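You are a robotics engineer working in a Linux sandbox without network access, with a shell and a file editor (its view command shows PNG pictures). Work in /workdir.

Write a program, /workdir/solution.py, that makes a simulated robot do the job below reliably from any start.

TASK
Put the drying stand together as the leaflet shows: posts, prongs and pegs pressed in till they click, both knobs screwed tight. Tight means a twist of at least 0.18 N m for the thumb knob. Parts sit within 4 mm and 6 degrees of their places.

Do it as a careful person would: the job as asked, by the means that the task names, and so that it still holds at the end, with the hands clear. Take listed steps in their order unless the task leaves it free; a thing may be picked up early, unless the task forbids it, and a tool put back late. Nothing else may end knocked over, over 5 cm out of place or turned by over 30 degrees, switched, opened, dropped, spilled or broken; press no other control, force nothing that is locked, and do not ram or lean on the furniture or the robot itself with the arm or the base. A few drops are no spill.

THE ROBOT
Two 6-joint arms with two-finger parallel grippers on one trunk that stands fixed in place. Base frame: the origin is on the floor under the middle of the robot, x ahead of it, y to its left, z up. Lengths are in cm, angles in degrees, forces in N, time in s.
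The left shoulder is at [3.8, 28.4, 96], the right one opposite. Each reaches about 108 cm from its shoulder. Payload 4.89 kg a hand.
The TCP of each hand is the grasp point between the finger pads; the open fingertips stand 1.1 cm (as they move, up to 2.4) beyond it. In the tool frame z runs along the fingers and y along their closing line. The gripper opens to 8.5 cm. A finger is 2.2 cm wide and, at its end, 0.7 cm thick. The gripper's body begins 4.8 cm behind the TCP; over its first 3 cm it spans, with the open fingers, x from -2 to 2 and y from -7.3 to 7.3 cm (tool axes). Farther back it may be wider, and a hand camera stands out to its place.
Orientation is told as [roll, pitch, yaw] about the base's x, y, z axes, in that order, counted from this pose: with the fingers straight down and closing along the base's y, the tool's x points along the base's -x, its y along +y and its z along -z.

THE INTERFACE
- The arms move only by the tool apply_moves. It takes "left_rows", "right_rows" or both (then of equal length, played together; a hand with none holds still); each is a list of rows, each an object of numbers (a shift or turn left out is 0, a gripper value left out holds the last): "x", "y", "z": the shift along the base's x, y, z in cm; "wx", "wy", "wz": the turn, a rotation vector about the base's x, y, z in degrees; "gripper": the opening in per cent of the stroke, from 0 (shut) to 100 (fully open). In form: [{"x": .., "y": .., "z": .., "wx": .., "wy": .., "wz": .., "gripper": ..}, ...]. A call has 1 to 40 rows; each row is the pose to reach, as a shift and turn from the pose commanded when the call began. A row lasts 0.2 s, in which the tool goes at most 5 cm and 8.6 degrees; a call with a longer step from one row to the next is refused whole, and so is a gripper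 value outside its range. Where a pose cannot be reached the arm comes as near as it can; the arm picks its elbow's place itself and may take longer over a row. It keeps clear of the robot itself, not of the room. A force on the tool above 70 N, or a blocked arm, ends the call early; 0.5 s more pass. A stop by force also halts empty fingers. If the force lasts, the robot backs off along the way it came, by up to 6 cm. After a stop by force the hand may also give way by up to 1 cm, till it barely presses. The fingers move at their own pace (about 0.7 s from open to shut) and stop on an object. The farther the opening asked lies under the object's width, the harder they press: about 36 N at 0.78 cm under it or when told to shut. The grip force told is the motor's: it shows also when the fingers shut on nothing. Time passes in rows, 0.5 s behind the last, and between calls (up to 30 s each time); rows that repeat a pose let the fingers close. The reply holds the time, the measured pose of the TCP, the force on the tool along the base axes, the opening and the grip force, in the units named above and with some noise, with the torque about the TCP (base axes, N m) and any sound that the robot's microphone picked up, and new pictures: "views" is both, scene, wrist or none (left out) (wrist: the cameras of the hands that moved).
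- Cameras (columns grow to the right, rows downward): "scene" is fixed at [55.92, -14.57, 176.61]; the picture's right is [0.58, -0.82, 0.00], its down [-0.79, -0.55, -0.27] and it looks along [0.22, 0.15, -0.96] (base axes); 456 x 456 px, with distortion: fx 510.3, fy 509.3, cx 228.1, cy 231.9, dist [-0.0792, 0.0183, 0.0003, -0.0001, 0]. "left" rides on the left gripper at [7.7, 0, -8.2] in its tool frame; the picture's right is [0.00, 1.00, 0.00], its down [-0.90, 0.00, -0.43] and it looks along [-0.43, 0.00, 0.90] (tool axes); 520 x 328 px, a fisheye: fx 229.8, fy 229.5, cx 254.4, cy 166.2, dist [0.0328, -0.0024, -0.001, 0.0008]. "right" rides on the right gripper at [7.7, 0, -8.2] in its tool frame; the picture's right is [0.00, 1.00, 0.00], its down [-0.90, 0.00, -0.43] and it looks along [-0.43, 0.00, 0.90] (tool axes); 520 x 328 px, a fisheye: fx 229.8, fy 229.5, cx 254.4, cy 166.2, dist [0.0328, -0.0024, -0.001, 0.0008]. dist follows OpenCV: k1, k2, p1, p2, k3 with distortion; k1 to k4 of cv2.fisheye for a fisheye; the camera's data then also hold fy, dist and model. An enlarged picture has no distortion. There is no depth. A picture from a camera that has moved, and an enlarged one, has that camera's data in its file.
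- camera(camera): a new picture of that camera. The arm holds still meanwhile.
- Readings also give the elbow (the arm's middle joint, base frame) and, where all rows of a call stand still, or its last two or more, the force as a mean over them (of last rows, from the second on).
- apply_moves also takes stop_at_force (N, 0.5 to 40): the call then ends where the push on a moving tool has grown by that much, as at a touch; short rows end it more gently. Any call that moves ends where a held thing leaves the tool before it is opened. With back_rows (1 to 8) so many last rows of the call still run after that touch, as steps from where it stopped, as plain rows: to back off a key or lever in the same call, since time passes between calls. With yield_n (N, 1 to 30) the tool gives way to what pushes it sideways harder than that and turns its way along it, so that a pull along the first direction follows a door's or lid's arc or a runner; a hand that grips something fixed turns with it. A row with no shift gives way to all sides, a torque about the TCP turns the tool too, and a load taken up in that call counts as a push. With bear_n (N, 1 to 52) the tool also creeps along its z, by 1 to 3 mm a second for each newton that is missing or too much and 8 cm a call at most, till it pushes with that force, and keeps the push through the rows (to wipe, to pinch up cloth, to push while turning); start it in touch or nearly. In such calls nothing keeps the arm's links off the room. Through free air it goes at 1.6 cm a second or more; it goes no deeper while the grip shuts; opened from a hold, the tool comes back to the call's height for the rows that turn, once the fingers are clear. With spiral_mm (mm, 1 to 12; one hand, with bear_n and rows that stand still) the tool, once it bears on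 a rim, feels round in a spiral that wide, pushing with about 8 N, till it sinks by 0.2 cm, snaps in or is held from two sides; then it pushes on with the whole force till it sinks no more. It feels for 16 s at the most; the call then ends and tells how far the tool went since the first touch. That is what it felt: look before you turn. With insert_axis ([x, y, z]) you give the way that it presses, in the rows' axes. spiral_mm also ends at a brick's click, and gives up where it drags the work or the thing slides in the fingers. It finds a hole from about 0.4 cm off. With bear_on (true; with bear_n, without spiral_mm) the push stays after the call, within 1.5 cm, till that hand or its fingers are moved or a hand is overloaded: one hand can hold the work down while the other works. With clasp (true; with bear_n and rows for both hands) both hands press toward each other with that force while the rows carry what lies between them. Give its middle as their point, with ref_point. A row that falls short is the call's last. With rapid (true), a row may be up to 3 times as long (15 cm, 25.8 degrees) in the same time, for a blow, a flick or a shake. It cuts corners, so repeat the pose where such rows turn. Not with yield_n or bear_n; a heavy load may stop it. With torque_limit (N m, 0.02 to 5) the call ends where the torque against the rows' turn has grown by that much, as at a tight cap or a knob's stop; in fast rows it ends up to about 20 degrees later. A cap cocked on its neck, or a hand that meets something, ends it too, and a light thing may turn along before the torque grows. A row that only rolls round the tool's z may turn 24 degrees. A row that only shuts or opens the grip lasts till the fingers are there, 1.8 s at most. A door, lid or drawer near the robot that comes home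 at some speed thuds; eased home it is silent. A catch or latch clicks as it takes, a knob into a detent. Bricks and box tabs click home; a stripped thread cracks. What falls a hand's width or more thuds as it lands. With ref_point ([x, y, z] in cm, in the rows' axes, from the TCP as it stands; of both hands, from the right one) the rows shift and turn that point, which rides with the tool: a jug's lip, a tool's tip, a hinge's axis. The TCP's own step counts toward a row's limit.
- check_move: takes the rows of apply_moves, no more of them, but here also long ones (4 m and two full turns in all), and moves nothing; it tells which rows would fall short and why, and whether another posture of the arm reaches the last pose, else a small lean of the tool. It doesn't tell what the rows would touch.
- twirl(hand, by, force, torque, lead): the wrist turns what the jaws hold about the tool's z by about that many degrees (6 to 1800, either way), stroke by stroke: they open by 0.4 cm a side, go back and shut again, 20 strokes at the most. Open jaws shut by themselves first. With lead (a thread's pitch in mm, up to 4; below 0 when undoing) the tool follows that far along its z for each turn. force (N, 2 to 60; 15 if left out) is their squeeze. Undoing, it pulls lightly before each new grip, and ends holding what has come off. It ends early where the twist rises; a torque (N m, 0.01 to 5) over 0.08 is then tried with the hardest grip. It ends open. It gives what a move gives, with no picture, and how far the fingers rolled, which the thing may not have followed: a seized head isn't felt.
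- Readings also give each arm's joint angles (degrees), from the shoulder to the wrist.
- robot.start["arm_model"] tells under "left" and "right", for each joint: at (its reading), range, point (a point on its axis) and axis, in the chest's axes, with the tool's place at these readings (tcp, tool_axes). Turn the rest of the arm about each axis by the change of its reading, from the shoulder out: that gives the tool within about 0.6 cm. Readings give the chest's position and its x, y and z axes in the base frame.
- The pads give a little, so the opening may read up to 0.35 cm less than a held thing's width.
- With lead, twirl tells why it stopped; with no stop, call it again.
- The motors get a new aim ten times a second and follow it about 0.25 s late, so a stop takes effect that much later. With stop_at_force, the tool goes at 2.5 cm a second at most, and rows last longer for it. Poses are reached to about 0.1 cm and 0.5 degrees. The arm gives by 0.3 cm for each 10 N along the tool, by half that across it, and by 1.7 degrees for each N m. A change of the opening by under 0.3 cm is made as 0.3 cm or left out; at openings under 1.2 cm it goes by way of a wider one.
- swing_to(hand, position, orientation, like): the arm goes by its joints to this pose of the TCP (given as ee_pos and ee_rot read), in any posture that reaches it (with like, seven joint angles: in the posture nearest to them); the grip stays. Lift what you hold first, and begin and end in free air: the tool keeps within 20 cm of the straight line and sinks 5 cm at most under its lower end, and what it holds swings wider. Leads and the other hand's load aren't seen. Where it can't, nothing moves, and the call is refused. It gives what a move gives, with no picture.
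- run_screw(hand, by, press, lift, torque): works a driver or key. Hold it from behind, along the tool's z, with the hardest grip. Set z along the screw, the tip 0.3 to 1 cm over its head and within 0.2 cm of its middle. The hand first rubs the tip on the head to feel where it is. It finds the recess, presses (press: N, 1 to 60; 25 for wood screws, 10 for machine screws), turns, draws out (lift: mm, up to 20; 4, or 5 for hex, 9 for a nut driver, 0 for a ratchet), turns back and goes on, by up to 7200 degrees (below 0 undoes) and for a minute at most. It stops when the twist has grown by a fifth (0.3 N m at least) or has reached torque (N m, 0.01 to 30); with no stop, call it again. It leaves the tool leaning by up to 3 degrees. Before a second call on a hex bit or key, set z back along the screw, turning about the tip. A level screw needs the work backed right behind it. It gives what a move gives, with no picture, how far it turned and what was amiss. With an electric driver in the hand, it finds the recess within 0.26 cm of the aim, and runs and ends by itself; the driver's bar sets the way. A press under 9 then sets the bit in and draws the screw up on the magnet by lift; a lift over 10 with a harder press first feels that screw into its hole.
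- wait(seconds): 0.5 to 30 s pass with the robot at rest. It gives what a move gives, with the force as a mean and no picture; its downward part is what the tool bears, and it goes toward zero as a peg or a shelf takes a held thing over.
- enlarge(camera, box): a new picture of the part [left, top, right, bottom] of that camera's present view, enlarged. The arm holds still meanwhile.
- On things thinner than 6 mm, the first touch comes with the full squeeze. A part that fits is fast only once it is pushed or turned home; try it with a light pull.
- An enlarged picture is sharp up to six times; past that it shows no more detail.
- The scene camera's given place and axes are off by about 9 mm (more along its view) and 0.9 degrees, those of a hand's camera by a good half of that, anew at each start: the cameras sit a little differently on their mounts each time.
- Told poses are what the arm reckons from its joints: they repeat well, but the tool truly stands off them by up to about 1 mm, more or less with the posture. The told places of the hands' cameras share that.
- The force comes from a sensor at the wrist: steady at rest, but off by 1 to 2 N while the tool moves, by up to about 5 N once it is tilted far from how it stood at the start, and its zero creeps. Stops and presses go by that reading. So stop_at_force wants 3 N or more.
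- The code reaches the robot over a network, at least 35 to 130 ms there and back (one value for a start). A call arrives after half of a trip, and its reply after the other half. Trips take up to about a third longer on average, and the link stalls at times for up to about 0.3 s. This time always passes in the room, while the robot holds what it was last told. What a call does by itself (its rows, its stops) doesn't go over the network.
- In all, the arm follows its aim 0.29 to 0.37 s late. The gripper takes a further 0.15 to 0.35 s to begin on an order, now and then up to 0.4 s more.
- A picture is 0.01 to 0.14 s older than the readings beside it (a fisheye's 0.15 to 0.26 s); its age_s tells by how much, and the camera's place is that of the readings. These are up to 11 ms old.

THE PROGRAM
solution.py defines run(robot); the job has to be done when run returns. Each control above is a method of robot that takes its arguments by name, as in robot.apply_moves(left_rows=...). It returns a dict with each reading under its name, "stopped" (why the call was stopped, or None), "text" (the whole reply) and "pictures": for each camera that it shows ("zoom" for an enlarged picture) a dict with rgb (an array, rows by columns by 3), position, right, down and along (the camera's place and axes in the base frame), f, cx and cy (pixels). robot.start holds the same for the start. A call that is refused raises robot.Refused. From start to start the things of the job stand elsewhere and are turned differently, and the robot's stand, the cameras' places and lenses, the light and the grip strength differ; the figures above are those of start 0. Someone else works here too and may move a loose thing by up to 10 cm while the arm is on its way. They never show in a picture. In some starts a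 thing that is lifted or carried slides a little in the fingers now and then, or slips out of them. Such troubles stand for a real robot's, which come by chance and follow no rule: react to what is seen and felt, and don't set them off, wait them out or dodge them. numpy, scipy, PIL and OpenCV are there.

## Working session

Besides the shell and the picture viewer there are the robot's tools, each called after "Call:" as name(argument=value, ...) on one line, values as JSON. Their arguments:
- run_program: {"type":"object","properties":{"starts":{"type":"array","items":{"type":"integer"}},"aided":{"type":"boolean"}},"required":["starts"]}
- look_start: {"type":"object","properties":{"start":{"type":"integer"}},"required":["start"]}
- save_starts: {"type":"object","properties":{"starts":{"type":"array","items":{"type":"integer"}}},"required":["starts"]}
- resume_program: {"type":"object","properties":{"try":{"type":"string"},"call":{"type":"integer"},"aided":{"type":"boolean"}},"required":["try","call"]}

Start 0 reads:
time: 0.0
left_ee_pos: [62.61, 19.24, 103.11]
left_ee_rot: [0.0, 0.0, 0.0]
left_contact_force: [0.0, 0.0, 0.0]
left_ft_torque: [0.0, 0.0, 0.0]
left_finger_gap: 8.51
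left_grasp_force: 0.0
left_joint angles: [9.2, 15.7, 0.0, 88.5, 104.2, 90.0, 9.2]
left_elbow: [17.31, 39.49, 136.91]
right_ee_pos: [55.41, -32.69, 105.31]
right_ee_rot: [0.0, 0.0, 0.0]
right_contact_force: [0.0, 0.0, 0.0]
right_ft_torque: [0.0, 0.0, 0.0]
right_finger_gap: 8.51
right_grasp_force: 0.1
right_joint angles: [-4.8, 0.4, 0.0, 102.8, 103.2, 90.0, -4.8]
right_elbow: [6.42, -41.3, 138.48]
chest position: [-0.0, -0.0, 96.01]
chest axes: [[1.0, 0.0, 0.0], [0.0, 1.0, 0.0], [0.0, 0.0, 1.0]]
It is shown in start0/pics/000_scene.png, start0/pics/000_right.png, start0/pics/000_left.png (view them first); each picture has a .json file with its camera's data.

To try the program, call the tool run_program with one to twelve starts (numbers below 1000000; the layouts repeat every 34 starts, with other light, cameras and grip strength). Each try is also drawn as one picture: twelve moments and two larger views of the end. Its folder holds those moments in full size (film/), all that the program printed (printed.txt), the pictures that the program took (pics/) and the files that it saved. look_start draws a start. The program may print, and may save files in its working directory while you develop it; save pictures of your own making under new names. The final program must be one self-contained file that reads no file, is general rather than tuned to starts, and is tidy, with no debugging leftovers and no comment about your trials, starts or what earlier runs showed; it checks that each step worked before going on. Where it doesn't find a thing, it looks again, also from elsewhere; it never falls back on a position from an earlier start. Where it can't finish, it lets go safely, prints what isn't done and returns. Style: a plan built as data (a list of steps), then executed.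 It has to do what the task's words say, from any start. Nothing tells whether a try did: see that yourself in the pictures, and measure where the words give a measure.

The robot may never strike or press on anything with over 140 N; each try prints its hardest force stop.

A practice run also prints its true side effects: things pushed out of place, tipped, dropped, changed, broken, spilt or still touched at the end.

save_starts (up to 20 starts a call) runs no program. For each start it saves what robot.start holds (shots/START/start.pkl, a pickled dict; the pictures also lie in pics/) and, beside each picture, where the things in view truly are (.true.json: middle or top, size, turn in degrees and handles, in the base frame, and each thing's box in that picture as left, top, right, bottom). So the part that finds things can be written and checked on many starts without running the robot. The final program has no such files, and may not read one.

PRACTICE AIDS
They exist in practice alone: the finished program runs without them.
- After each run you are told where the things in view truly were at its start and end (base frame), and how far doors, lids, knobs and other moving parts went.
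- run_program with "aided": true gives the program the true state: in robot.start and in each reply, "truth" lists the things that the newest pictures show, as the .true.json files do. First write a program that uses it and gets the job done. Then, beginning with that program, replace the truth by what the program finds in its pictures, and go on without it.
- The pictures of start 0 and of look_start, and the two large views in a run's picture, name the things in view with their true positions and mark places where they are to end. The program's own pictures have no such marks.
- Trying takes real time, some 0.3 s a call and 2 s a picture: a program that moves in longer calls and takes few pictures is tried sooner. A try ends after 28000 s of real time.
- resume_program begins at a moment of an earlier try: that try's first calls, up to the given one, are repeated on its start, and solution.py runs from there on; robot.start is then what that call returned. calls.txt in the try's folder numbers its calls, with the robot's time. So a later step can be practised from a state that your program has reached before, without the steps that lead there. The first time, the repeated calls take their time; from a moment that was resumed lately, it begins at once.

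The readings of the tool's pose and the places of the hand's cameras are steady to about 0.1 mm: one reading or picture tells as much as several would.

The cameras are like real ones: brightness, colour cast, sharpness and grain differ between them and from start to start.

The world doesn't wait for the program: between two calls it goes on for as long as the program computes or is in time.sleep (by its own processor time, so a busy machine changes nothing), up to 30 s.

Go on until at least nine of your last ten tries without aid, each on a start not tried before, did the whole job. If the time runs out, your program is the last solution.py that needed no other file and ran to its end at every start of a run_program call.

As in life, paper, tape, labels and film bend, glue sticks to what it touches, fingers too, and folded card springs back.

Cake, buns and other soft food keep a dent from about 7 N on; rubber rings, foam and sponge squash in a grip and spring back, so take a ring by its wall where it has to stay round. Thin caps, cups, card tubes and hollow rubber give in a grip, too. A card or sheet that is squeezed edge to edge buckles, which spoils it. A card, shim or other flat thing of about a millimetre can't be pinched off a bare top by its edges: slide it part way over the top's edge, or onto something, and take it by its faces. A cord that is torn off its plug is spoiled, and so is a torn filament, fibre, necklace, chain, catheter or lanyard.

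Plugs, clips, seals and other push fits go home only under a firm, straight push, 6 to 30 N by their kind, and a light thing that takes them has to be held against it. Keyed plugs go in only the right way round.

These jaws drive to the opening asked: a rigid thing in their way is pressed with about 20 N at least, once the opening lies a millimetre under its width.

```bash
cd /workdir; ls -laR . | head -50; nproc; free -g; python3 -c "import cv2, numpy, scipy; print(cv2.__version__, numpy.__version__, scipy.__version__)"
```

```text
.:
total 16
drwxr-xr-x  4 agent agent 4096 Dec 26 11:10 .
drwxr-xr-x 22 root  root  4096 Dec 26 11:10 ..
drwxr-xr-x  2 agent agent 4096 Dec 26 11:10 pics
drwxr-xr-x  3 agent agent 4096 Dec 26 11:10 start0

./pics:
total 8
drwxr-xr-x 2 agent agent 4096 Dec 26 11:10 .
drwxr-xr-x 4 agent agent 4096 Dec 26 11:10 ..

./start0:
total 12
drwxr-xr-x 3 agent agent 4096 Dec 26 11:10 .
drwxr-xr-x 4 agent agent 4096 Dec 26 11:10 ..
drwxr-xr-x 2 agent agent 4096 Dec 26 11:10 pics

./start0/pics:
total 908
drwxr-xr-x 2 agent agent   4096 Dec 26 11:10 .
drwxr-xr-x 3 agent agent   4096 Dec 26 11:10 ..
-rw-r--r-- 1 agent agent    271 Jan  1  1970 000_left.json
-rw-r--r-- 1 agent agent 275766 Jan  1  1970 000_left.png
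-rw-r--r-- 1 agent agent    267 Jan  1  1970 000_right.json
-rw-r--r-- 1 agent agent 279390 Jan  1  1970 000_right.png
-rw-r--r-- 1 agent agent    276 Jan  1  1970 000_scene.json
-rw-r--r-- 1 agent agent 345247 Jan  1  1970 000_scene.png
2
               total        used        free      shared  buff/cache   available
Mem:               3           0           3           0           0           3
Swap:              0           0           0
4.12.0 2.3.5 1.16.1
```

View /workdir/start0/pics/000_scene.png

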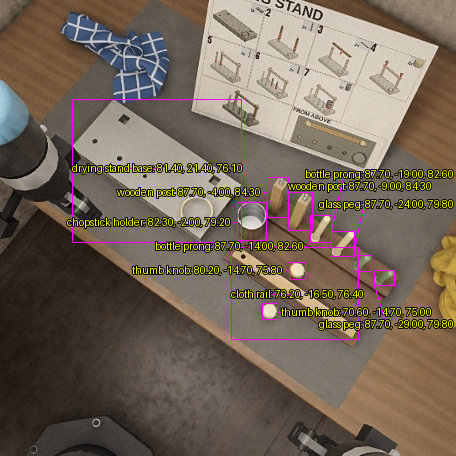

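View /workdir/start0/pics/000_right.png

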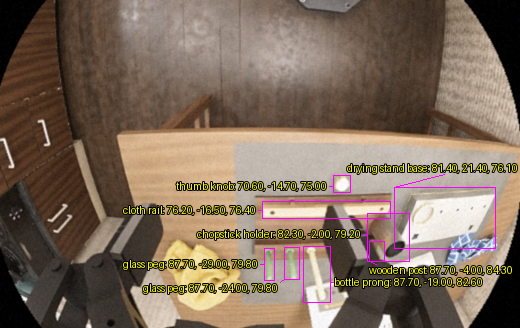

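View /workdir/start0/pics/000_left.png

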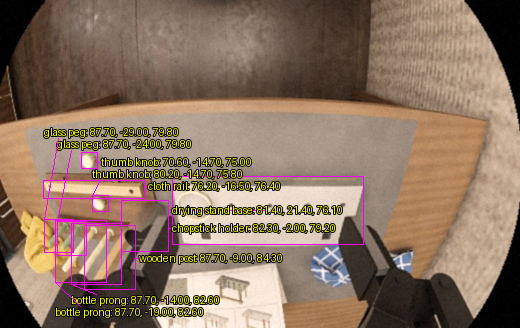

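Call:
save_starts(starts=[0,1,2,3,4,5,6,7,8,9,10,11])

```text
shots/0: start.pkl, pics/000_scene.true.json, pics/000_right.true.json, pics/000_left.true.json
shots/1: start.pkl, pics/000_scene.true.json, pics/000_right.true.json, pics/000_left.true.json
shots/2: start.pkl, pics/000_scene.true.json, pics/000_right.true.json, pics/000_left.true.json
shots/3: start.pkl, pics/000_scene.true.json, pics/000_right.true.json, pics/000_left.true.json
shots/4: start.pkl, pics/000_scene.true.json, pics/000_right.true.json, pics/000_left.true.json
shots/5: start.pkl, pics/000_scene.true.json, pics/000_right.true.json, pics/000_left.true.json
shots/6: start.pkl, pics/000_scene.true.json, pics/000_right.true.json, pics/000_left.true.json
shots/7: start.pkl, pics/000_scene.true.json, pics/000_right.true.json, pics/000_left.true.json
shots/8: start.pkl, pics/000_scene.true.json, pics/000_right.true.json, pics/000_left.true.json
shots/9: start.pkl, pics/000_scene.true.json, pics/000_right.true.json, pics/000_left.true.json
shots/10: start.pkl, pics/000_scene.true.json, pics/000_right.true.json, pics/000_left.true.json
shots/11: start.pkl, pics/000_scene.true.json, pics/000_right.true.json, pics/000_left.true.json
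```

```bash
cd /workdir; cat start0/pics/*.json; echo; ls -R shots | head -40; ls pics
```

```text
{"position": [54.97, 19.21, 111.28], "right": [0.0014, 1.0, -0.0011], "down": [0.9023, -0.0008, 0.4311], "along": [0.4311, -0.0015, -0.9023], "f": 229.8, "cx": 254.4, "cy": 166.2, "fy": 229.5, "dist": [0.0328, -0.0024, -0.001, 0.0008], "model": "fisheye", "age_s": 0.218}{"position": [47.9, -32.77, 113.49], "right": [0.0012, 1.0, 0.0001], "down": [0.9024, -0.0011, 0.431], "along": [0.431, -0.0005, -0.9024], "f": 229.8, "cx": 254.4, "cy": 166.2, "fy": 229.5, "dist": [0.0328, -0.0024, -0.001, 0.0008], "model": "fisheye", "age_s": 0.23}{"position": [55.92, -14.57, 176.61], "right": [0.5759, -0.8175, 0.0], "down": [-0.7878, -0.5549, -0.2673], "along": [0.2185, 0.1539, -0.9636], "f": 510.3, "cx": 228.1, "cy": 231.9, "fy": 509.3, "dist": [-0.0792, 0.0183, 0.0003, -0.0001, 0], "model": "radial", "age_s": 0.032}
shots:
0
1
10
11
2
3
4
5
6
7
8
9

shots/0:
pics
start.pkl

shots/0/pics:
000_left.json
000_left.png
000_left.true.json
000_right.json
000_right.png
000_right.true.json
000_scene.json
000_scene.png
000_scene.true.json

shots/1:
pics
start.pkl

shots/1/pics:
000_left.json
000_left.png
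000_left.true.json
000_right.json
000_right.png
000_right.true.json
```

```bash
cd /workdir; cat shots/0/pics/000_scene.true.json; echo; python3 -c "
import pickle
d=pickle.load(open('shots/0/start.pkl','rb'))
for k,v in d.items():
    if k=='pictures':
        for c,p in v.items(): print(c,{a:(b.shape if hasattr(b,'shape') and b.ndim>1 else b) for a,b in p.items()})
    else: print(k,':',v)
"
```

```text
{"time_s": 0.0, "things": [{"name": "drying stand base", "centre": [81.4, 21.4, 76.1], "size": [34.0, 14.0, 4.3], "yaw": -91.0, "tilt": 0, "foot_top_z": [74.0, 78.3], "box": [72, 99, 241, 242]}, {"name": "cloth rail", "centre": [76.2, -16.5, 76.4], "size": [28.0, 2.2, 1.2], "yaw": -90.0, "tilt": 0, "foot_top_z": [75.8, 77.0], "box": [231, 247, 358, 339]}, {"name": "chopstick holder", "centre": [82.3, -2.0, 79.2], "size": [5.4, 5.4, 8.8], "yaw": 1.0, "tilt": 0, "foot_top_z": [74.8, 83.6], "box": [237, 202, 266, 240]}, {"name": "wooden post", "centre": [87.7, -4.0, 84.3], "size": [1.8, 1.8, 19.0], "yaw": -90.0, "tilt": 0, "foot_top_z": [74.8, 93.8], "box": [267, 177, 288, 217]}, {"name": "thumb knob", "centre": [70.6, -14.7, 75.0], "size": [3.0, 2.9, 2.0], "yaw": -93.0, "tilt": 0, "foot_top_z": [74.0, 76.0], "box": [262, 303, 277, 319]}, {"name": "wooden post", "centre": [87.7, -9.0, 84.3], "size": [1.8, 1.8, 19.0], "yaw": -90.0, "tilt": 0, "foot_top_z": [74.8, 93.8], "box": [288, 192, 312, 230]}, {"name": "thumb knob", "centre": [80.2, -14.7, 75.8], "size": [3.0, 2.9, 2.0], "yaw": 178.0, "tilt": 0, "foot_top_z": [74.8, 76.8], "box": [289, 262, 305, 279]}, {"name": "bottle prong", "centre": [87.7, -14.0, 82.6], "size": [1.9, 1.9, 15.0], "yaw": 180.0, "tilt": 0, "foot_top_z": [75.1, 90.1], "box": [310, 215, 331, 242]}, {"name": "bottle prong", "centre": [87.7, -19.0, 82.6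], "size": [1.9, 1.9, 15.0], "yaw": -180.0, "tilt": 0, "foot_top_z": [75.1, 90.1], "box": [331, 231, 354, 256]}, {"name": "glass peg", "centre": [87.7, -24.0, 79.8], "size": [1.9, 1.9, 9.5], "yaw": -180.0, "tilt": 0, "foot_top_z": [75.1, 84.6], "box": [353, 255, 371, 271]}, {"name": "glass peg", "centre": [87.7, -29.0, 79.8], "size": [1.9, 1.9, 9.5], "yaw": -180.0, "tilt": 0, "foot_top_z": [75.1, 84.6], "box": [374, 270, 394, 285]}]}
stopped : None
text : time: 0.0
left_ee_pos: [62.61, 19.24, 103.11]
left_ee_rot: [0.0, 0.0, 0.0]
left_contact_force: [0.0, 0.0, 0.0]
left_ft_torque: [0.0, 0.0, 0.0]
left_finger_gap: 8.51
left_grasp_force: 0.0
left_joint angles: [9.2, 15.7, 0.0, 88.5, 104.2, 90.0, 9.2]
left_elbow: [17.31, 39.49, 136.91]
right_ee_pos: [55.41, -32.69, 105.31]
right_ee_rot: [0.0, 0.0, 0.0]
right_contact_force: [0.0, 0.0, 0.0]
right_ft_torque: [0.0, 0.0, 0.0]
right_finger_gap: 8.51
right_grasp_force: 0.1
right_joint angles: [-4.8, 0.4, 0.0, 102.8, 103.2, 90.0, -4.8]
right_elbow: [6.42, -41.3, 138.48]
chest position: [-0.0, -0.0, 96.01]
chest axes: [[1.0, 0.0, 0.0], [0.0, 1.0, 0.0], [0.0, 0.0, 1.0]]
time : 0.0
left_ee_pos : [62.61, 19.24, 103.11]
left_ee_rot : [0.0, 0.0, 0.0]
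left_contact_force : [0.0, 0.0, 0.0]
left_ft_torque : [0.0, 0.0, 0.0]
left_finger_gap : 8.51
left_grasp_force : 0.0
left_joint angles : [9.2, 15.7, 0.0, 88.5, 104.2, 90.0, 9.2]
left_elbow : [17.31, 39.49, 136.91]
right_ee_pos : [55.41, -32.69, 105.31]
right_ee_rot : [0.0, 0.0, 0.0]
right_contact_force : [0.0, 0.0, 0.0]
right_ft_torque : [0.0, 0.0, 0.0]
right_finger_gap : 8.51
right_grasp_force : 0.1
right_joint angles : [-4.8, 0.4, 0.0, 102.8, 103.2, 90.0, -4.8]
right_elbow : [6.42, -41.3, 138.48]
chest position : [-0.0, -0.0, 96.01]
chest axes : [[1.0, 0.0, 0.0], [0.0, 1.0, 0.0], [0.0, 0.0, 1.0]]
scene {'position': array([ 55.92, -14.57, 176.61]), 'right': array([ 0.5759, -0.8175,  0.    ]), 'down': array([-0.7878, -0.5549, -0.2673]), 'along': array([ 0.2185,  0.1539, -0.9636]), 'f': 510.3, 'cx': 228.1, 'cy': 231.9, 'fy': 509.3, 'dist': array([-0.0792,  0.0183,  0.0003, -0.0001,  0.    ]), 'model': 'radial', 'age_s': 0.032, 'rgb': (456, 456, 3)}
right {'position': array([ 47.9 , -32.77, 113.49]), 'right': array([1.2e-03, 1.0e+00, 1.0e-04]), 'down': array([ 0.9024, -0.0011,  0.431 ]), 'along': array([ 4.310e-01, -5.000e-04, -9.024e-01]), 'f': 229.8, 'cx': 254.4, 'cy': 166.2, 'fy': 229.5, 'dist': array([ 0.0328, -0.0024, -0.001 ,  0.0008]), 'model': 'fisheye', 'age_s': 0.23, 'rgb': (328, 520, 3)}
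left {'position': array([ 54.97,  19.21, 111.28]), 'right': array([ 0.0014,  1.    , -0.0011]), 'down': array([ 9.023e-01, -8.000e-04,  4.311e-01]), 'along': array([ 0.4311, -0.0015, -0.9023]), 'f': 229.8, 'cx': 254.4, 'cy': 166.2, 'fy': 229.5, 'dist': array([ 0.0328, -0.0024, -0.001 ,  0.0008]), 'model': 'fisheye', 'age_s': 0.218, 'rgb': (328, 520, 3)}
arm_model : {'left': {'at': [9.2, 15.72, 0.0, 88.46, 104.16, 89.96, 9.19], 'range': [[-170.0, 170.0], [-95.0, 112.0], [0.0, 0.0], [2.0, 164.0], [-66.0, 273.0], [-170.0, 170.0], [-175.0, 175.0]], 'point': [[6.0, 42.0, 0.0], [3.79, 28.38, 0.0], [3.79, 28.38, 0.0], [17.25, 39.47, 40.91], [54.77, 33.39, 31.31], [52.74, 20.85, 31.31], [62.61, 19.25, 21.31]], 'axis': [[0.0, 0.0, -1.0], [0.1599, 0.9871, 0.0], [0.0, 0.0, 0.0], [0.1599, 0.9871, 0.0], [-0.1599, -0.9871, 0.0], [0.9871, -0.1599, -0.0003], [0.0005, 0.0007, 1.0]], 'slides': [False, False, False, False, False, False, False], 'tcp': [62.6, 19.24, 7.1], 'tool_axes': [[-1.0, 0.0003, 0.0005], [0.0003, 1.0, -0.0007], [-0.0005, -0.0007, -1.0]]}, 'right': {'at': [-4.77, 0.43, 0.0, 102.79, 103.2, 89.99, -4.76], 'range': [[-170.0, 170.0], [-95.0, 112.0], [0.0, 0.0], [2.0, 164.0], [-66.0, 273.0], [-170.0, 170.0], [-175.0, 175.0]], 'point': [[6.0, -42.0, 0.0], [7.15, -28.25, 0.0], [7.15, -28.25, 0.0], [6.38, -41.33, 42.5], [44.41, -44.5, 33.53], [45.46, -31.84, 33.53], [55.42, -32.67, 23.53]], 'axis': [[0.0, 0.0, 1.0], [0.0831, 0.9965, 0.0], [0.0, 0.0, 0.0], [0.0831, 0.9965, 0.0], [-0.0831, -0.9965, 0.0], [-0.9965, 0.0831, 0.0004], [-0.0004, 0.0002, -1.0]], 'slides': [False, False, False, False, False, False, False], 'tcp': [55.42, -32.67, 9.32], 'tool_axes': [[-1.0, 0.0, 0.0004], [0.0, 1.0, 0.0002], [-0.0004, 0.0002, -1.0]]}}
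```

```bash
cd /workdir; python3 -c "
import cv2,numpy as np
ims=[cv2.imread(f'shots/{i}/pics/000_scene.png') for i in range(12)]
print([i.shape for i in ims])
g=np.vstack([np.hstack(ims[r*4:r*4+4]) for r in range(3)])
cv2.imwrite('pics/grid.png',g)
cv2.imwrite('pics/s0.png',cv2.resize(ims[0],None,fx=3,fy=3,interpolation=cv2.INTER_CUBIC))
"
```

```text
[(456, 456, 3), (456, 456, 3), (456, 456, 3), (456, 456, 3), (456, 456, 3), (456, 456, 3), (456, 456, 3), (456, 456, 3), (456, 456, 3), (456, 456, 3), (456, 456, 3), (456, 456, 3)]
```

View /workdir/pics/grid.png

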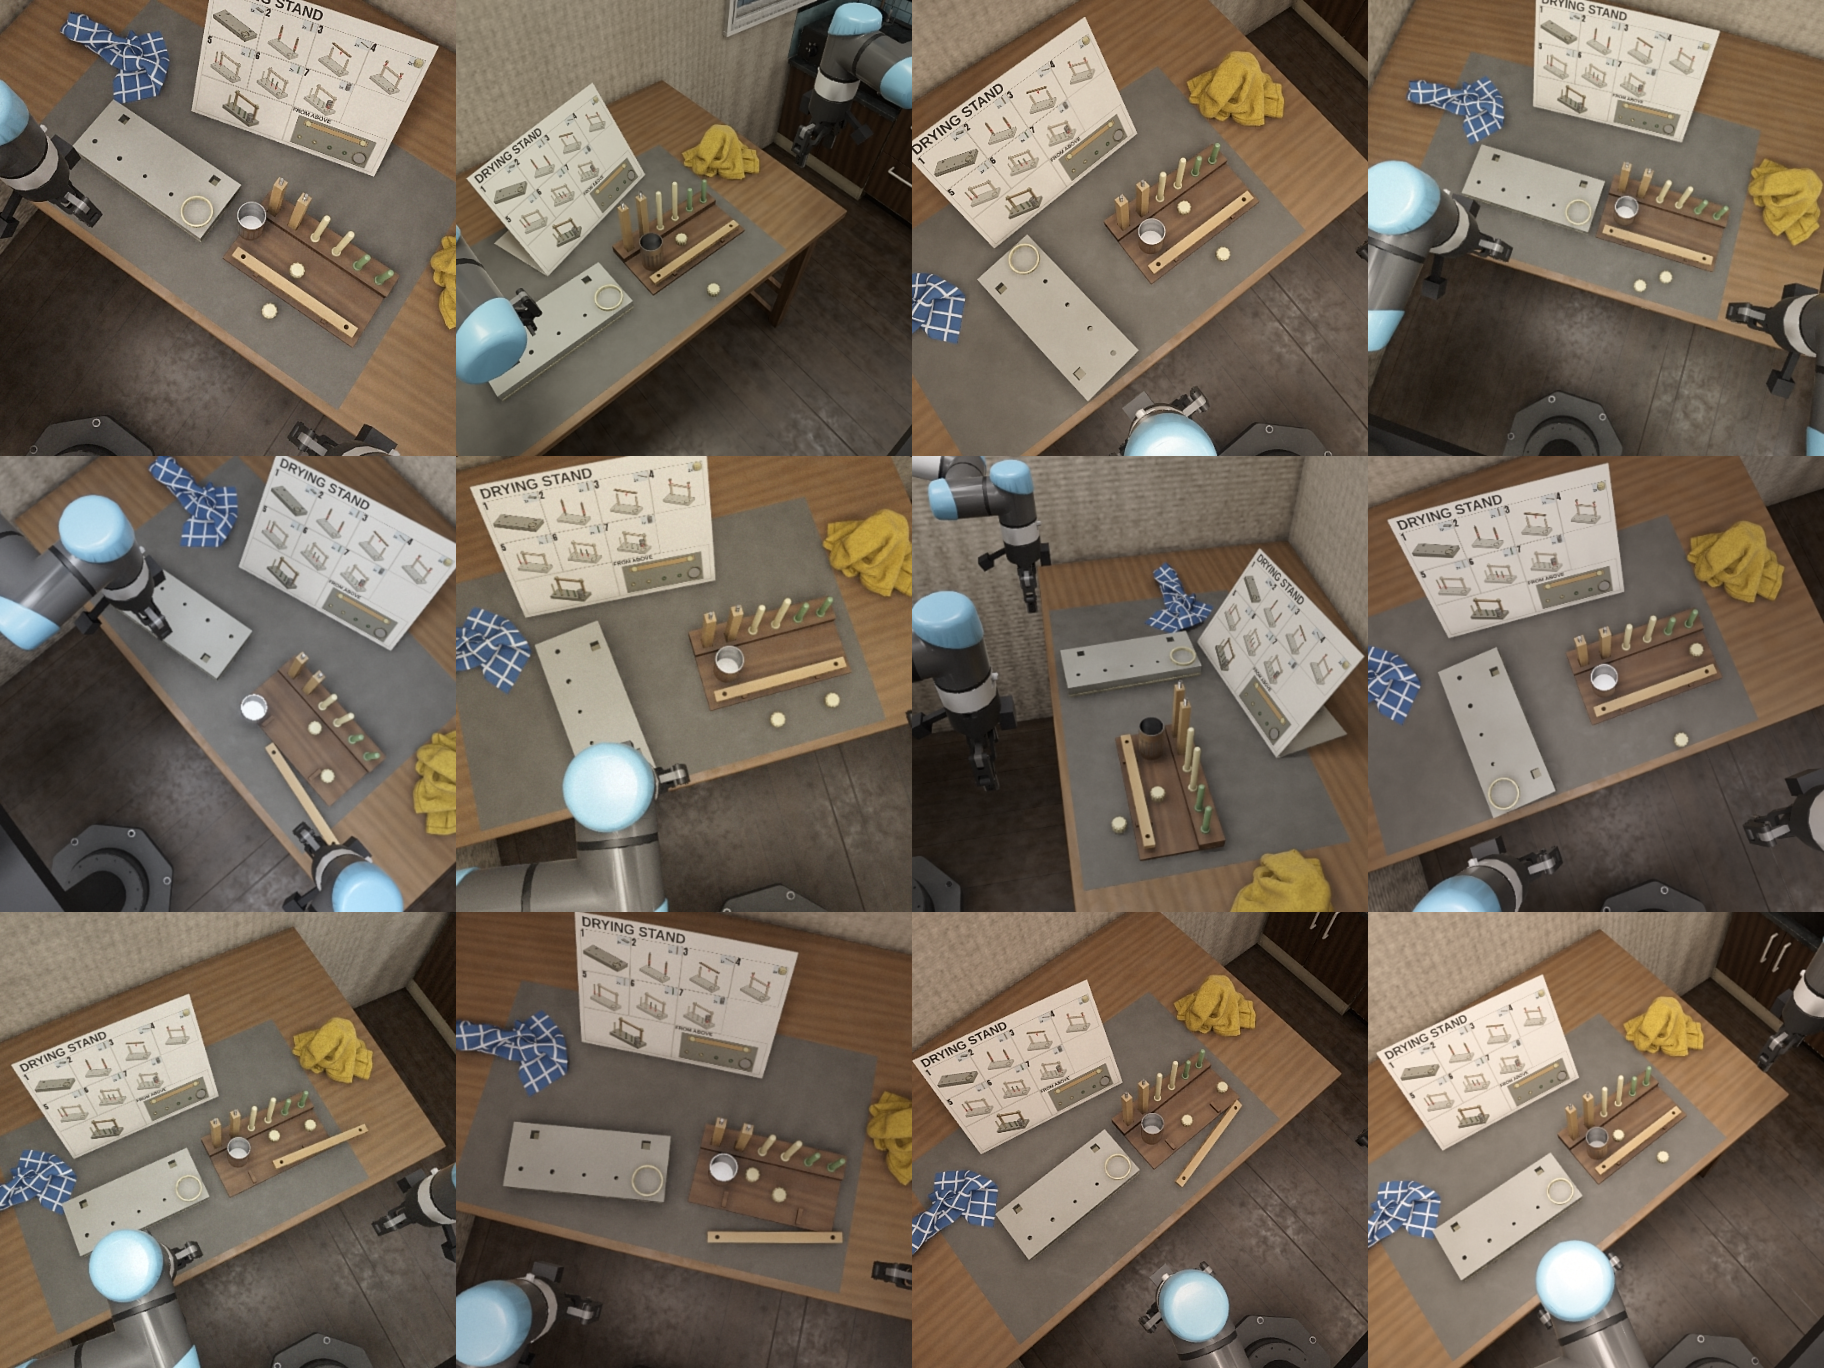

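View /workdir/pics/s0.png

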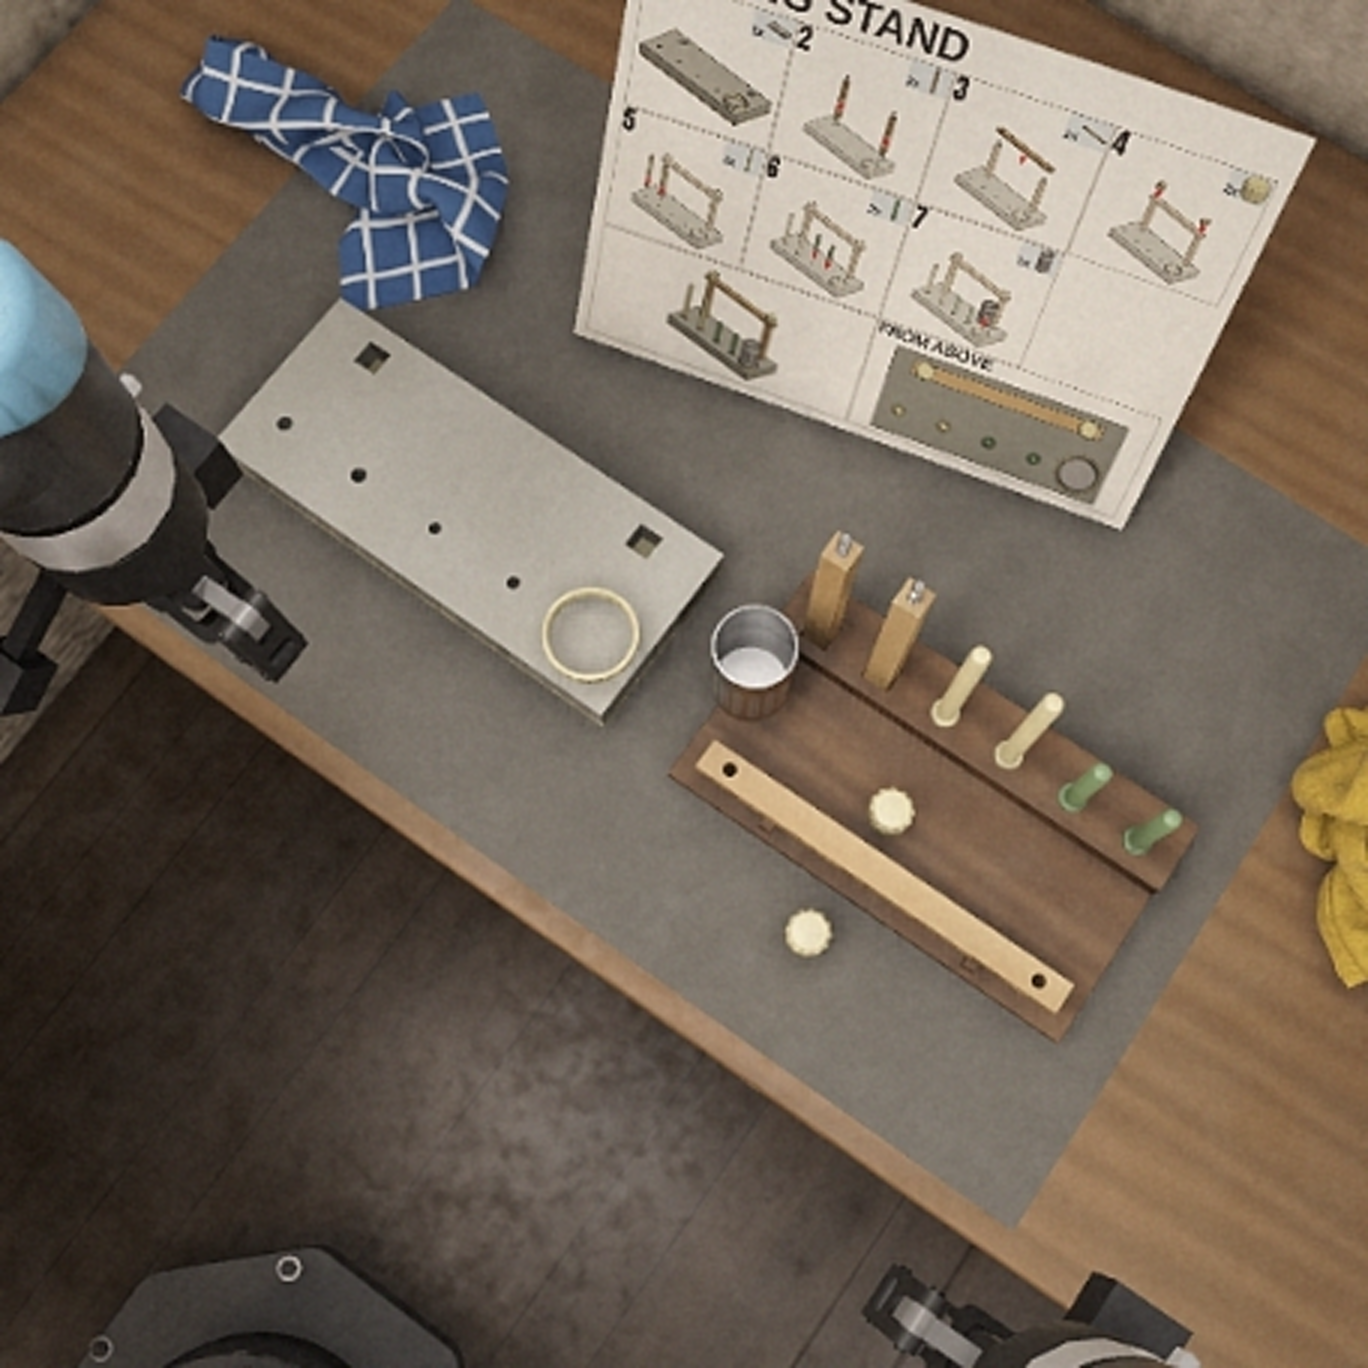

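Call:
save_starts(starts=[12,13,14,15,16,17,18,19,20,21,22,23])

```text
shots/12: start.pkl, pics/000_scene.true.json, pics/000_right.true.json, pics/000_left.true.json
shots/13: start.pkl, pics/000_scene.true.json, pics/000_right.true.json, pics/000_left.true.json
shots/14: start.pkl, pics/000_scene.true.json, pics/000_right.true.json, pics/000_left.true.json
shots/15: start.pkl, pics/000_scene.true.json, pics/000_right.true.json, pics/000_left.true.json
shots/16: start.pkl, pics/000_scene.true.json, pics/000_right.true.json, pics/000_left.true.json
shots/17: start.pkl, pics/000_scene.true.json, pics/000_right.true.json, pics/000_left.true.json
shots/18: start.pkl, pics/000_scene.true.json, pics/000_right.true.json, pics/000_left.true.json
shots/19: start.pkl, pics/000_scene.true.json, pics/000_right.true.json, pics/000_left.true.json
shots/20: start.pkl, pics/000_scene.true.json, pics/000_right.true.json, pics/000_left.true.json
shots/21: start.pkl, pics/000_scene.true.json, pics/000_right.true.json, pics/000_left.true.json
shots/22: start.pkl, pics/000_scene.true.json, pics/000_right.true.json, pics/000_left.true.json
shots/23: start.pkl, pics/000_scene.true.json, pics/000_right.true.json, pics/000_left.true.json
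```

```bash
cd /workdir; cat > solution.py <<'EOF'
import numpy as np
from PIL import Image
def run(robot):
    boxes = {'leaf':[190,-10,450,190],'l1':[195,0,295,100],'l2':[260,10,360,110],'l3':[340,20,440,120],'l4':[190,70,290,170],'l5':[280,90,380,190],
      'posts':[250,165,330,245],'prongs':[300,200,400,300],'base':[170,165,250,245],'base2':[70,90,150,170],'knob':[220,235,320,335]}
    for k,b in boxes.items():
        b=[max(0,v) for v in b]
        r=robot.enlarge(camera='scene',box=b)
        p=r['pictures']['zoom']
        print(k,{a:(v.shape if a=='rgb' else v) for a,v in p.items()})
        print(r['text'])
        Image.fromarray(p['rgb']).save(f'z_{k}.png')
EOF
```

```text
(no output)
```

Call:
run_program(starts=[0], aided=true)

```text
start 0: the program ran to its end; ended at 2 s after 11 calls; force stops 0; side effects: none; picture: runs/003_start0/film.png
truly, at the start (base frame, cm): drying stand base middle [81.4, 21.4, 76.1], turned -91.0 degrees; cloth rail middle [76.2, -16.5, 76.4], turned -90.0 degrees; chopstick holder middle [82.3, -2.0, 79.2], turned 1.0 degrees; wooden post middle [87.7, -4.0, 84.3], turned -90.0 degrees; thumb knob middle [70.6, -14.7, 75.0], turned -93.0 degrees; wooden post middle [87.7, -9.0, 84.3], turned -90.0 degrees; thumb knob middle [80.2, -14.7, 75.8], turned 178.0 degrees; bottle prong middle [87.7, -14.0, 82.6], turned 180.0 degrees; bottle prong middle [87.7, -19.0, 82.6], turned -180.0 degrees; glass peg middle [87.7, -24.0, 79.8], turned -180.0 degrees; glass peg middle [87.7, -29.0, 79.8], turned -180.0 degrees
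truly, at the end (base frame, cm): drying stand base middle [81.4, 21.4, 76.1], turned -91.0 degrees; cloth rail middle [76.2, -16.5, 76.4], turned -90.0 degrees; chopstick holder middle [82.3, -2.0, 79.2], turned 1.0 degrees; wooden post middle [87.7, -4.0, 84.3], turned -90.0 degrees; thumb knob middle [70.6, -14.7, 75.0], turned -93.0 degrees; wooden post middle [87.7, -9.0, 84.3], turned -90.0 degrees; thumb knob middle [80.2, -14.7, 75.8], turned 178.0 degrees; bottle prong middle [87.7, -14.0, 82.6], turned 180.0 degrees; bottle prong middle [87.7, -19.0, 82.6], turned -180.0 degrees; glass peg middle [87.7, -24.0, 79.8], turned -180.0 degrees; glass peg middle [87.7, -29.0, 79.8], turned -180.0 degrees
; it has an f, cx and cy of its own
l3 {'position': array([ 55.92, -14.57, 176.61]), 'right': array([ 0.5759, -0.8175,  0.    ]), 'down': array([-0.7878, -0.5549, -0.2673]), 'along': array([ 0.2185,  0.1539, -0.9636]), 'f': 2211.7, 'cx': -488.5, 'cy': 945.6, 'age_s': 0.024, 'rgb': (456, 456, 3)}
4.33 times; it has an f, cx and cy of its own
l4 {'position': array([ 55.92, -14.57, 176.61]), 'right': array([ 0.5759, -0.8175,  0.    ]), 'down': array([-0.7878, -0.5549, -0.2673]), 'along': array([ 0.2185,  0.1539, -0.9636]), 'f': 2288.9, 'cx': 174.1, 'cy': 734.5, 'age_s': 0.015, 'rgb': (456, 456, 3)}
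4.49 times; it has an f, cx and cy of its own
l5 {'position': array([ 55.92, -14.57, 176.61]), 'right': array([ 0.5759, -0.8175,  0.    ]), 'down': array([-0.7878, -0.5549, -0.2673]), 'along': array([ 0.2185,  0.1539, -0.9636]), 'f': 2281.4, 'cx': -232.4, 'cy': 644.1, 'age_s': 0.038, 'rgb': (456, 456, 3)}
4.47 times; it has an f, cx and cy of its own
posts {'position': array([ 55.92, -14.57, 176.61]), 'right': array([ 0.5759, -0.8175,  0.    ]), 'down': array([-0.7878, -0.5549, -0.2673]), 'along': array([ 0.2185,  0.1539, -0.9636]), 'f': 2889.4, 'cx': -124.1, 'cy': 381.2, 'age_s': 0.042, 'rgb': (456, 456, 3)}
5.66 times; it has an f, cx and cy of its own
prongs {'position': array([ 55.92, -14.57, 176.61]), 'right': array([ 0.5759, -0.8175,  0.    ]), 'down': array([-0.7878, -0.5549, -0.2673]), 'along': array([ 0.2185,  0.1539, -0.9636]), 'f': 2287.1, 'cx': -322.8, 'cy': 145.7, 'age_s': 0.043, 'rgb': (456, 456, 3)}
4.48 times; it has an f, cx and cy of its own
base {'position': array([ 55.92, -14.57, 176.61]), 'right': array([ 0.5759, -0.8175,  0.    ]), 'down': array([-0.7878, -0.5549, -0.2673]), 'along': array([ 0.2185,  0.1539, -0.9636]), 'f': 2898.5, 'cx': 330.8, 'cy': 381.5, 'age_s': 0.02, 'rgb': (456, 456, 3)}
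5.68 times; it has an f, cx and cy of its own
base2 {'position': array([ 55.92, -14.57, 176.61]), 'right': array([ 0.5759, -0.8175,  0.    ]), 'down': array([-0.7878, -0.5549, -0.2673]), 'along': array([ 0.2185,  0.1539, -0.9636]), 'f': 2838.8, 'cx': 891.7, 'cy': 801.9, 'age_s': 0.021, 'rgb': (456, 456, 3)}
5.56 times; it has an f, cx and cy of its own
knob {'position': array([ 55.92, -14.57, 176.61]), 'right': array([ 0.5759, -0.8175,  0.    ]), 'down': array([-0.7878, -0.5549, -0.2673]), 'along': array([ 0.2185,  0.1539, -0.9636]), 'f': 2310.0, 'cx': 37.0, 'cy': -14.2, 'age_s': 0.032, 'rgb': (456, 456, 3)}
4.53 times; it has an f, cx and cy of its own
```

```bash
cd /workdir; ls runs/003_start0 runs/003_start0/*; cat runs/003_start0/calls.txt; python3 -c "
import cv2,numpy as np
d='runs/003_start0/'
import glob
print(glob.glob(d+'**/z_*',recursive=True))
"
```

```text
runs/003_start0/calls.txt
runs/003_start0/film.png
runs/003_start0/printed.txt
runs/003_start0/solution.py
runs/003_start0/z_base.png
runs/003_start0/z_base2.png
runs/003_start0/z_knob.png
runs/003_start0/z_l1.png
runs/003_start0/z_l2.png
runs/003_start0/z_l3.png
runs/003_start0/z_l4.png
runs/003_start0/z_l5.png
runs/003_start0/z_leaf.png
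runs/003_start0/z_posts.png
runs/003_start0/z_prongs.png

runs/003_start0:
calls.txt
film
film.png
pics
printed.txt
solution.py
z_base.png
z_base2.png
z_knob.png
z_l1.png
z_l2.png
z_l3.png
z_l4.png
z_l5.png
z_leaf.png
z_posts.png
z_prongs.png

runs/003_start0/film:
00_0s.png
01_0s.png
02_0s.png
03_0s.png
04_0s.png
05_0s.png
06_2s.png
07_2s.png
08_2s.png
09_2s.png
10_2s.png
11_2s.png

runs/003_start0/pics:
000_left.json
000_left.png
000_right.json
000_right.png
000_scene.json
000_scene.png
001_zoom.json
001_zoom.png
002_zoom.json
002_zoom.png
003_zoom.json
003_zoom.png
004_zoom.json
004_zoom.png
005_zoom.json
005_zoom.png
006_zoom.json
006_zoom.png
007_zoom.json
007_zoom.png
008_zoom.json
008_zoom.png
009_zoom.json
009_zoom.png
010_zoom.json
010_zoom.png
011_zoom.json
011_zoom.png
1 0.1 s enlarge
2 0.2 s enlarge
3 0.4 s enlarge
4 0.6 s enlarge
5 0.8 s enlarge
6 1.0 s enlarge
7 1.1 s enlarge
8 1.3 s enlarge
9 1.6 s enlarge
10 1.8 s enlarge
11 2.0 s enlarge
['runs/003_start0/z_leaf.png', 'runs/003_start0/z_base.png', 'runs/003_start0/z_l5.png', 'runs/003_start0/z_base2.png', 'runs/003_start0/z_knob.png', 'runs/003_start0/z_l2.png', 'runs/003_start0/z_l3.png', 'runs/003_start0/z_l1.png', 'runs/003_start0/z_prongs.png', 'runs/003_start0/z_posts.png', 'runs/003_start0/z_l4.png']
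```

```bash
cd /workdir; python3 -c "
import cv2,numpy as np
d='runs/003_start0/'
def L(n):
    i=cv2.imread(d+f'z_{n}.png'); o=np.zeros((456,456,3),np.uint8); o[:i.shape[0],:i.shape[1]]=i; return o
cv2.imwrite('pics/leaf.png',cv2.resize(np.vstack([np.hstack([L('l1'),L('l2'),L('l3')]),np.hstack([L('l4'),L('l5'),L('leaf')])]),None,fx=1.4,fy=1.4,interpolation=cv2.INTER_CUBIC))
cv2.imwrite('pics/parts.png',np.vstack([np.hstack([L('posts'),L('prongs'),L('knob')]),np.hstack([L('base'),L('base2'),L('leaf')])]))
"
python3 - <<'EOF'
import json,pickle
for i in range(24):
    T={}
    for c in ['scene']:
        t=json.load(open(f'/workdir/shots/{i}/pics/000_{c}.true.json'))
    d=pickle.load(open(f'/workdir/shots/{i}/start.pkl','rb'))
    print(i,'cam',d['scene']['position'] if 'scene' in d else d['pictures']['scene']['position'],'L',d['left_ee_pos'],'R',d['right_ee_pos'], d['chest position'])
    print('   ',' | '.join(f"{x['name'].split()[-1]} {x['centre']} {x['yaw']:.0f}"+(f" tilt{x['tilt']}" if x['tilt'] else '') for x in t['things'] if x['name'] not in ('bottle prong',)))
EOF
```

```text
0 cam [ 55.92 -14.57 176.61] L [62.61, 19.24, 103.11] R [55.41, -32.69, 105.31] [-0.0, -0.0, 96.01]
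    base [81.4, 21.4, 76.1] -91 | rail [76.2, -16.5, 76.4] -90 | holder [82.3, -2.0, 79.2] 1 | post [87.7, -4.0, 84.3] -90 | knob [70.6, -14.7, 75.0] -93 | post [87.7, -9.0, 84.3] -90 | knob [80.2, -14.7, 75.8] 178 | peg [87.7, -24.0, 79.8] -180 | peg [87.7, -29.0, 79.8] -180
1 cam [ 30.93  27.3  164.18] L [69.49, 30.79, 100.34] R [64.91, -38.44, 104.8] [-0.0, 0.0, 96.0]Traceback (most recent call last):
  File "<stdin>", line 8, in <module>
  File "<stdin>", line 8, in <genexpr>
KeyError: 'yaw'
```

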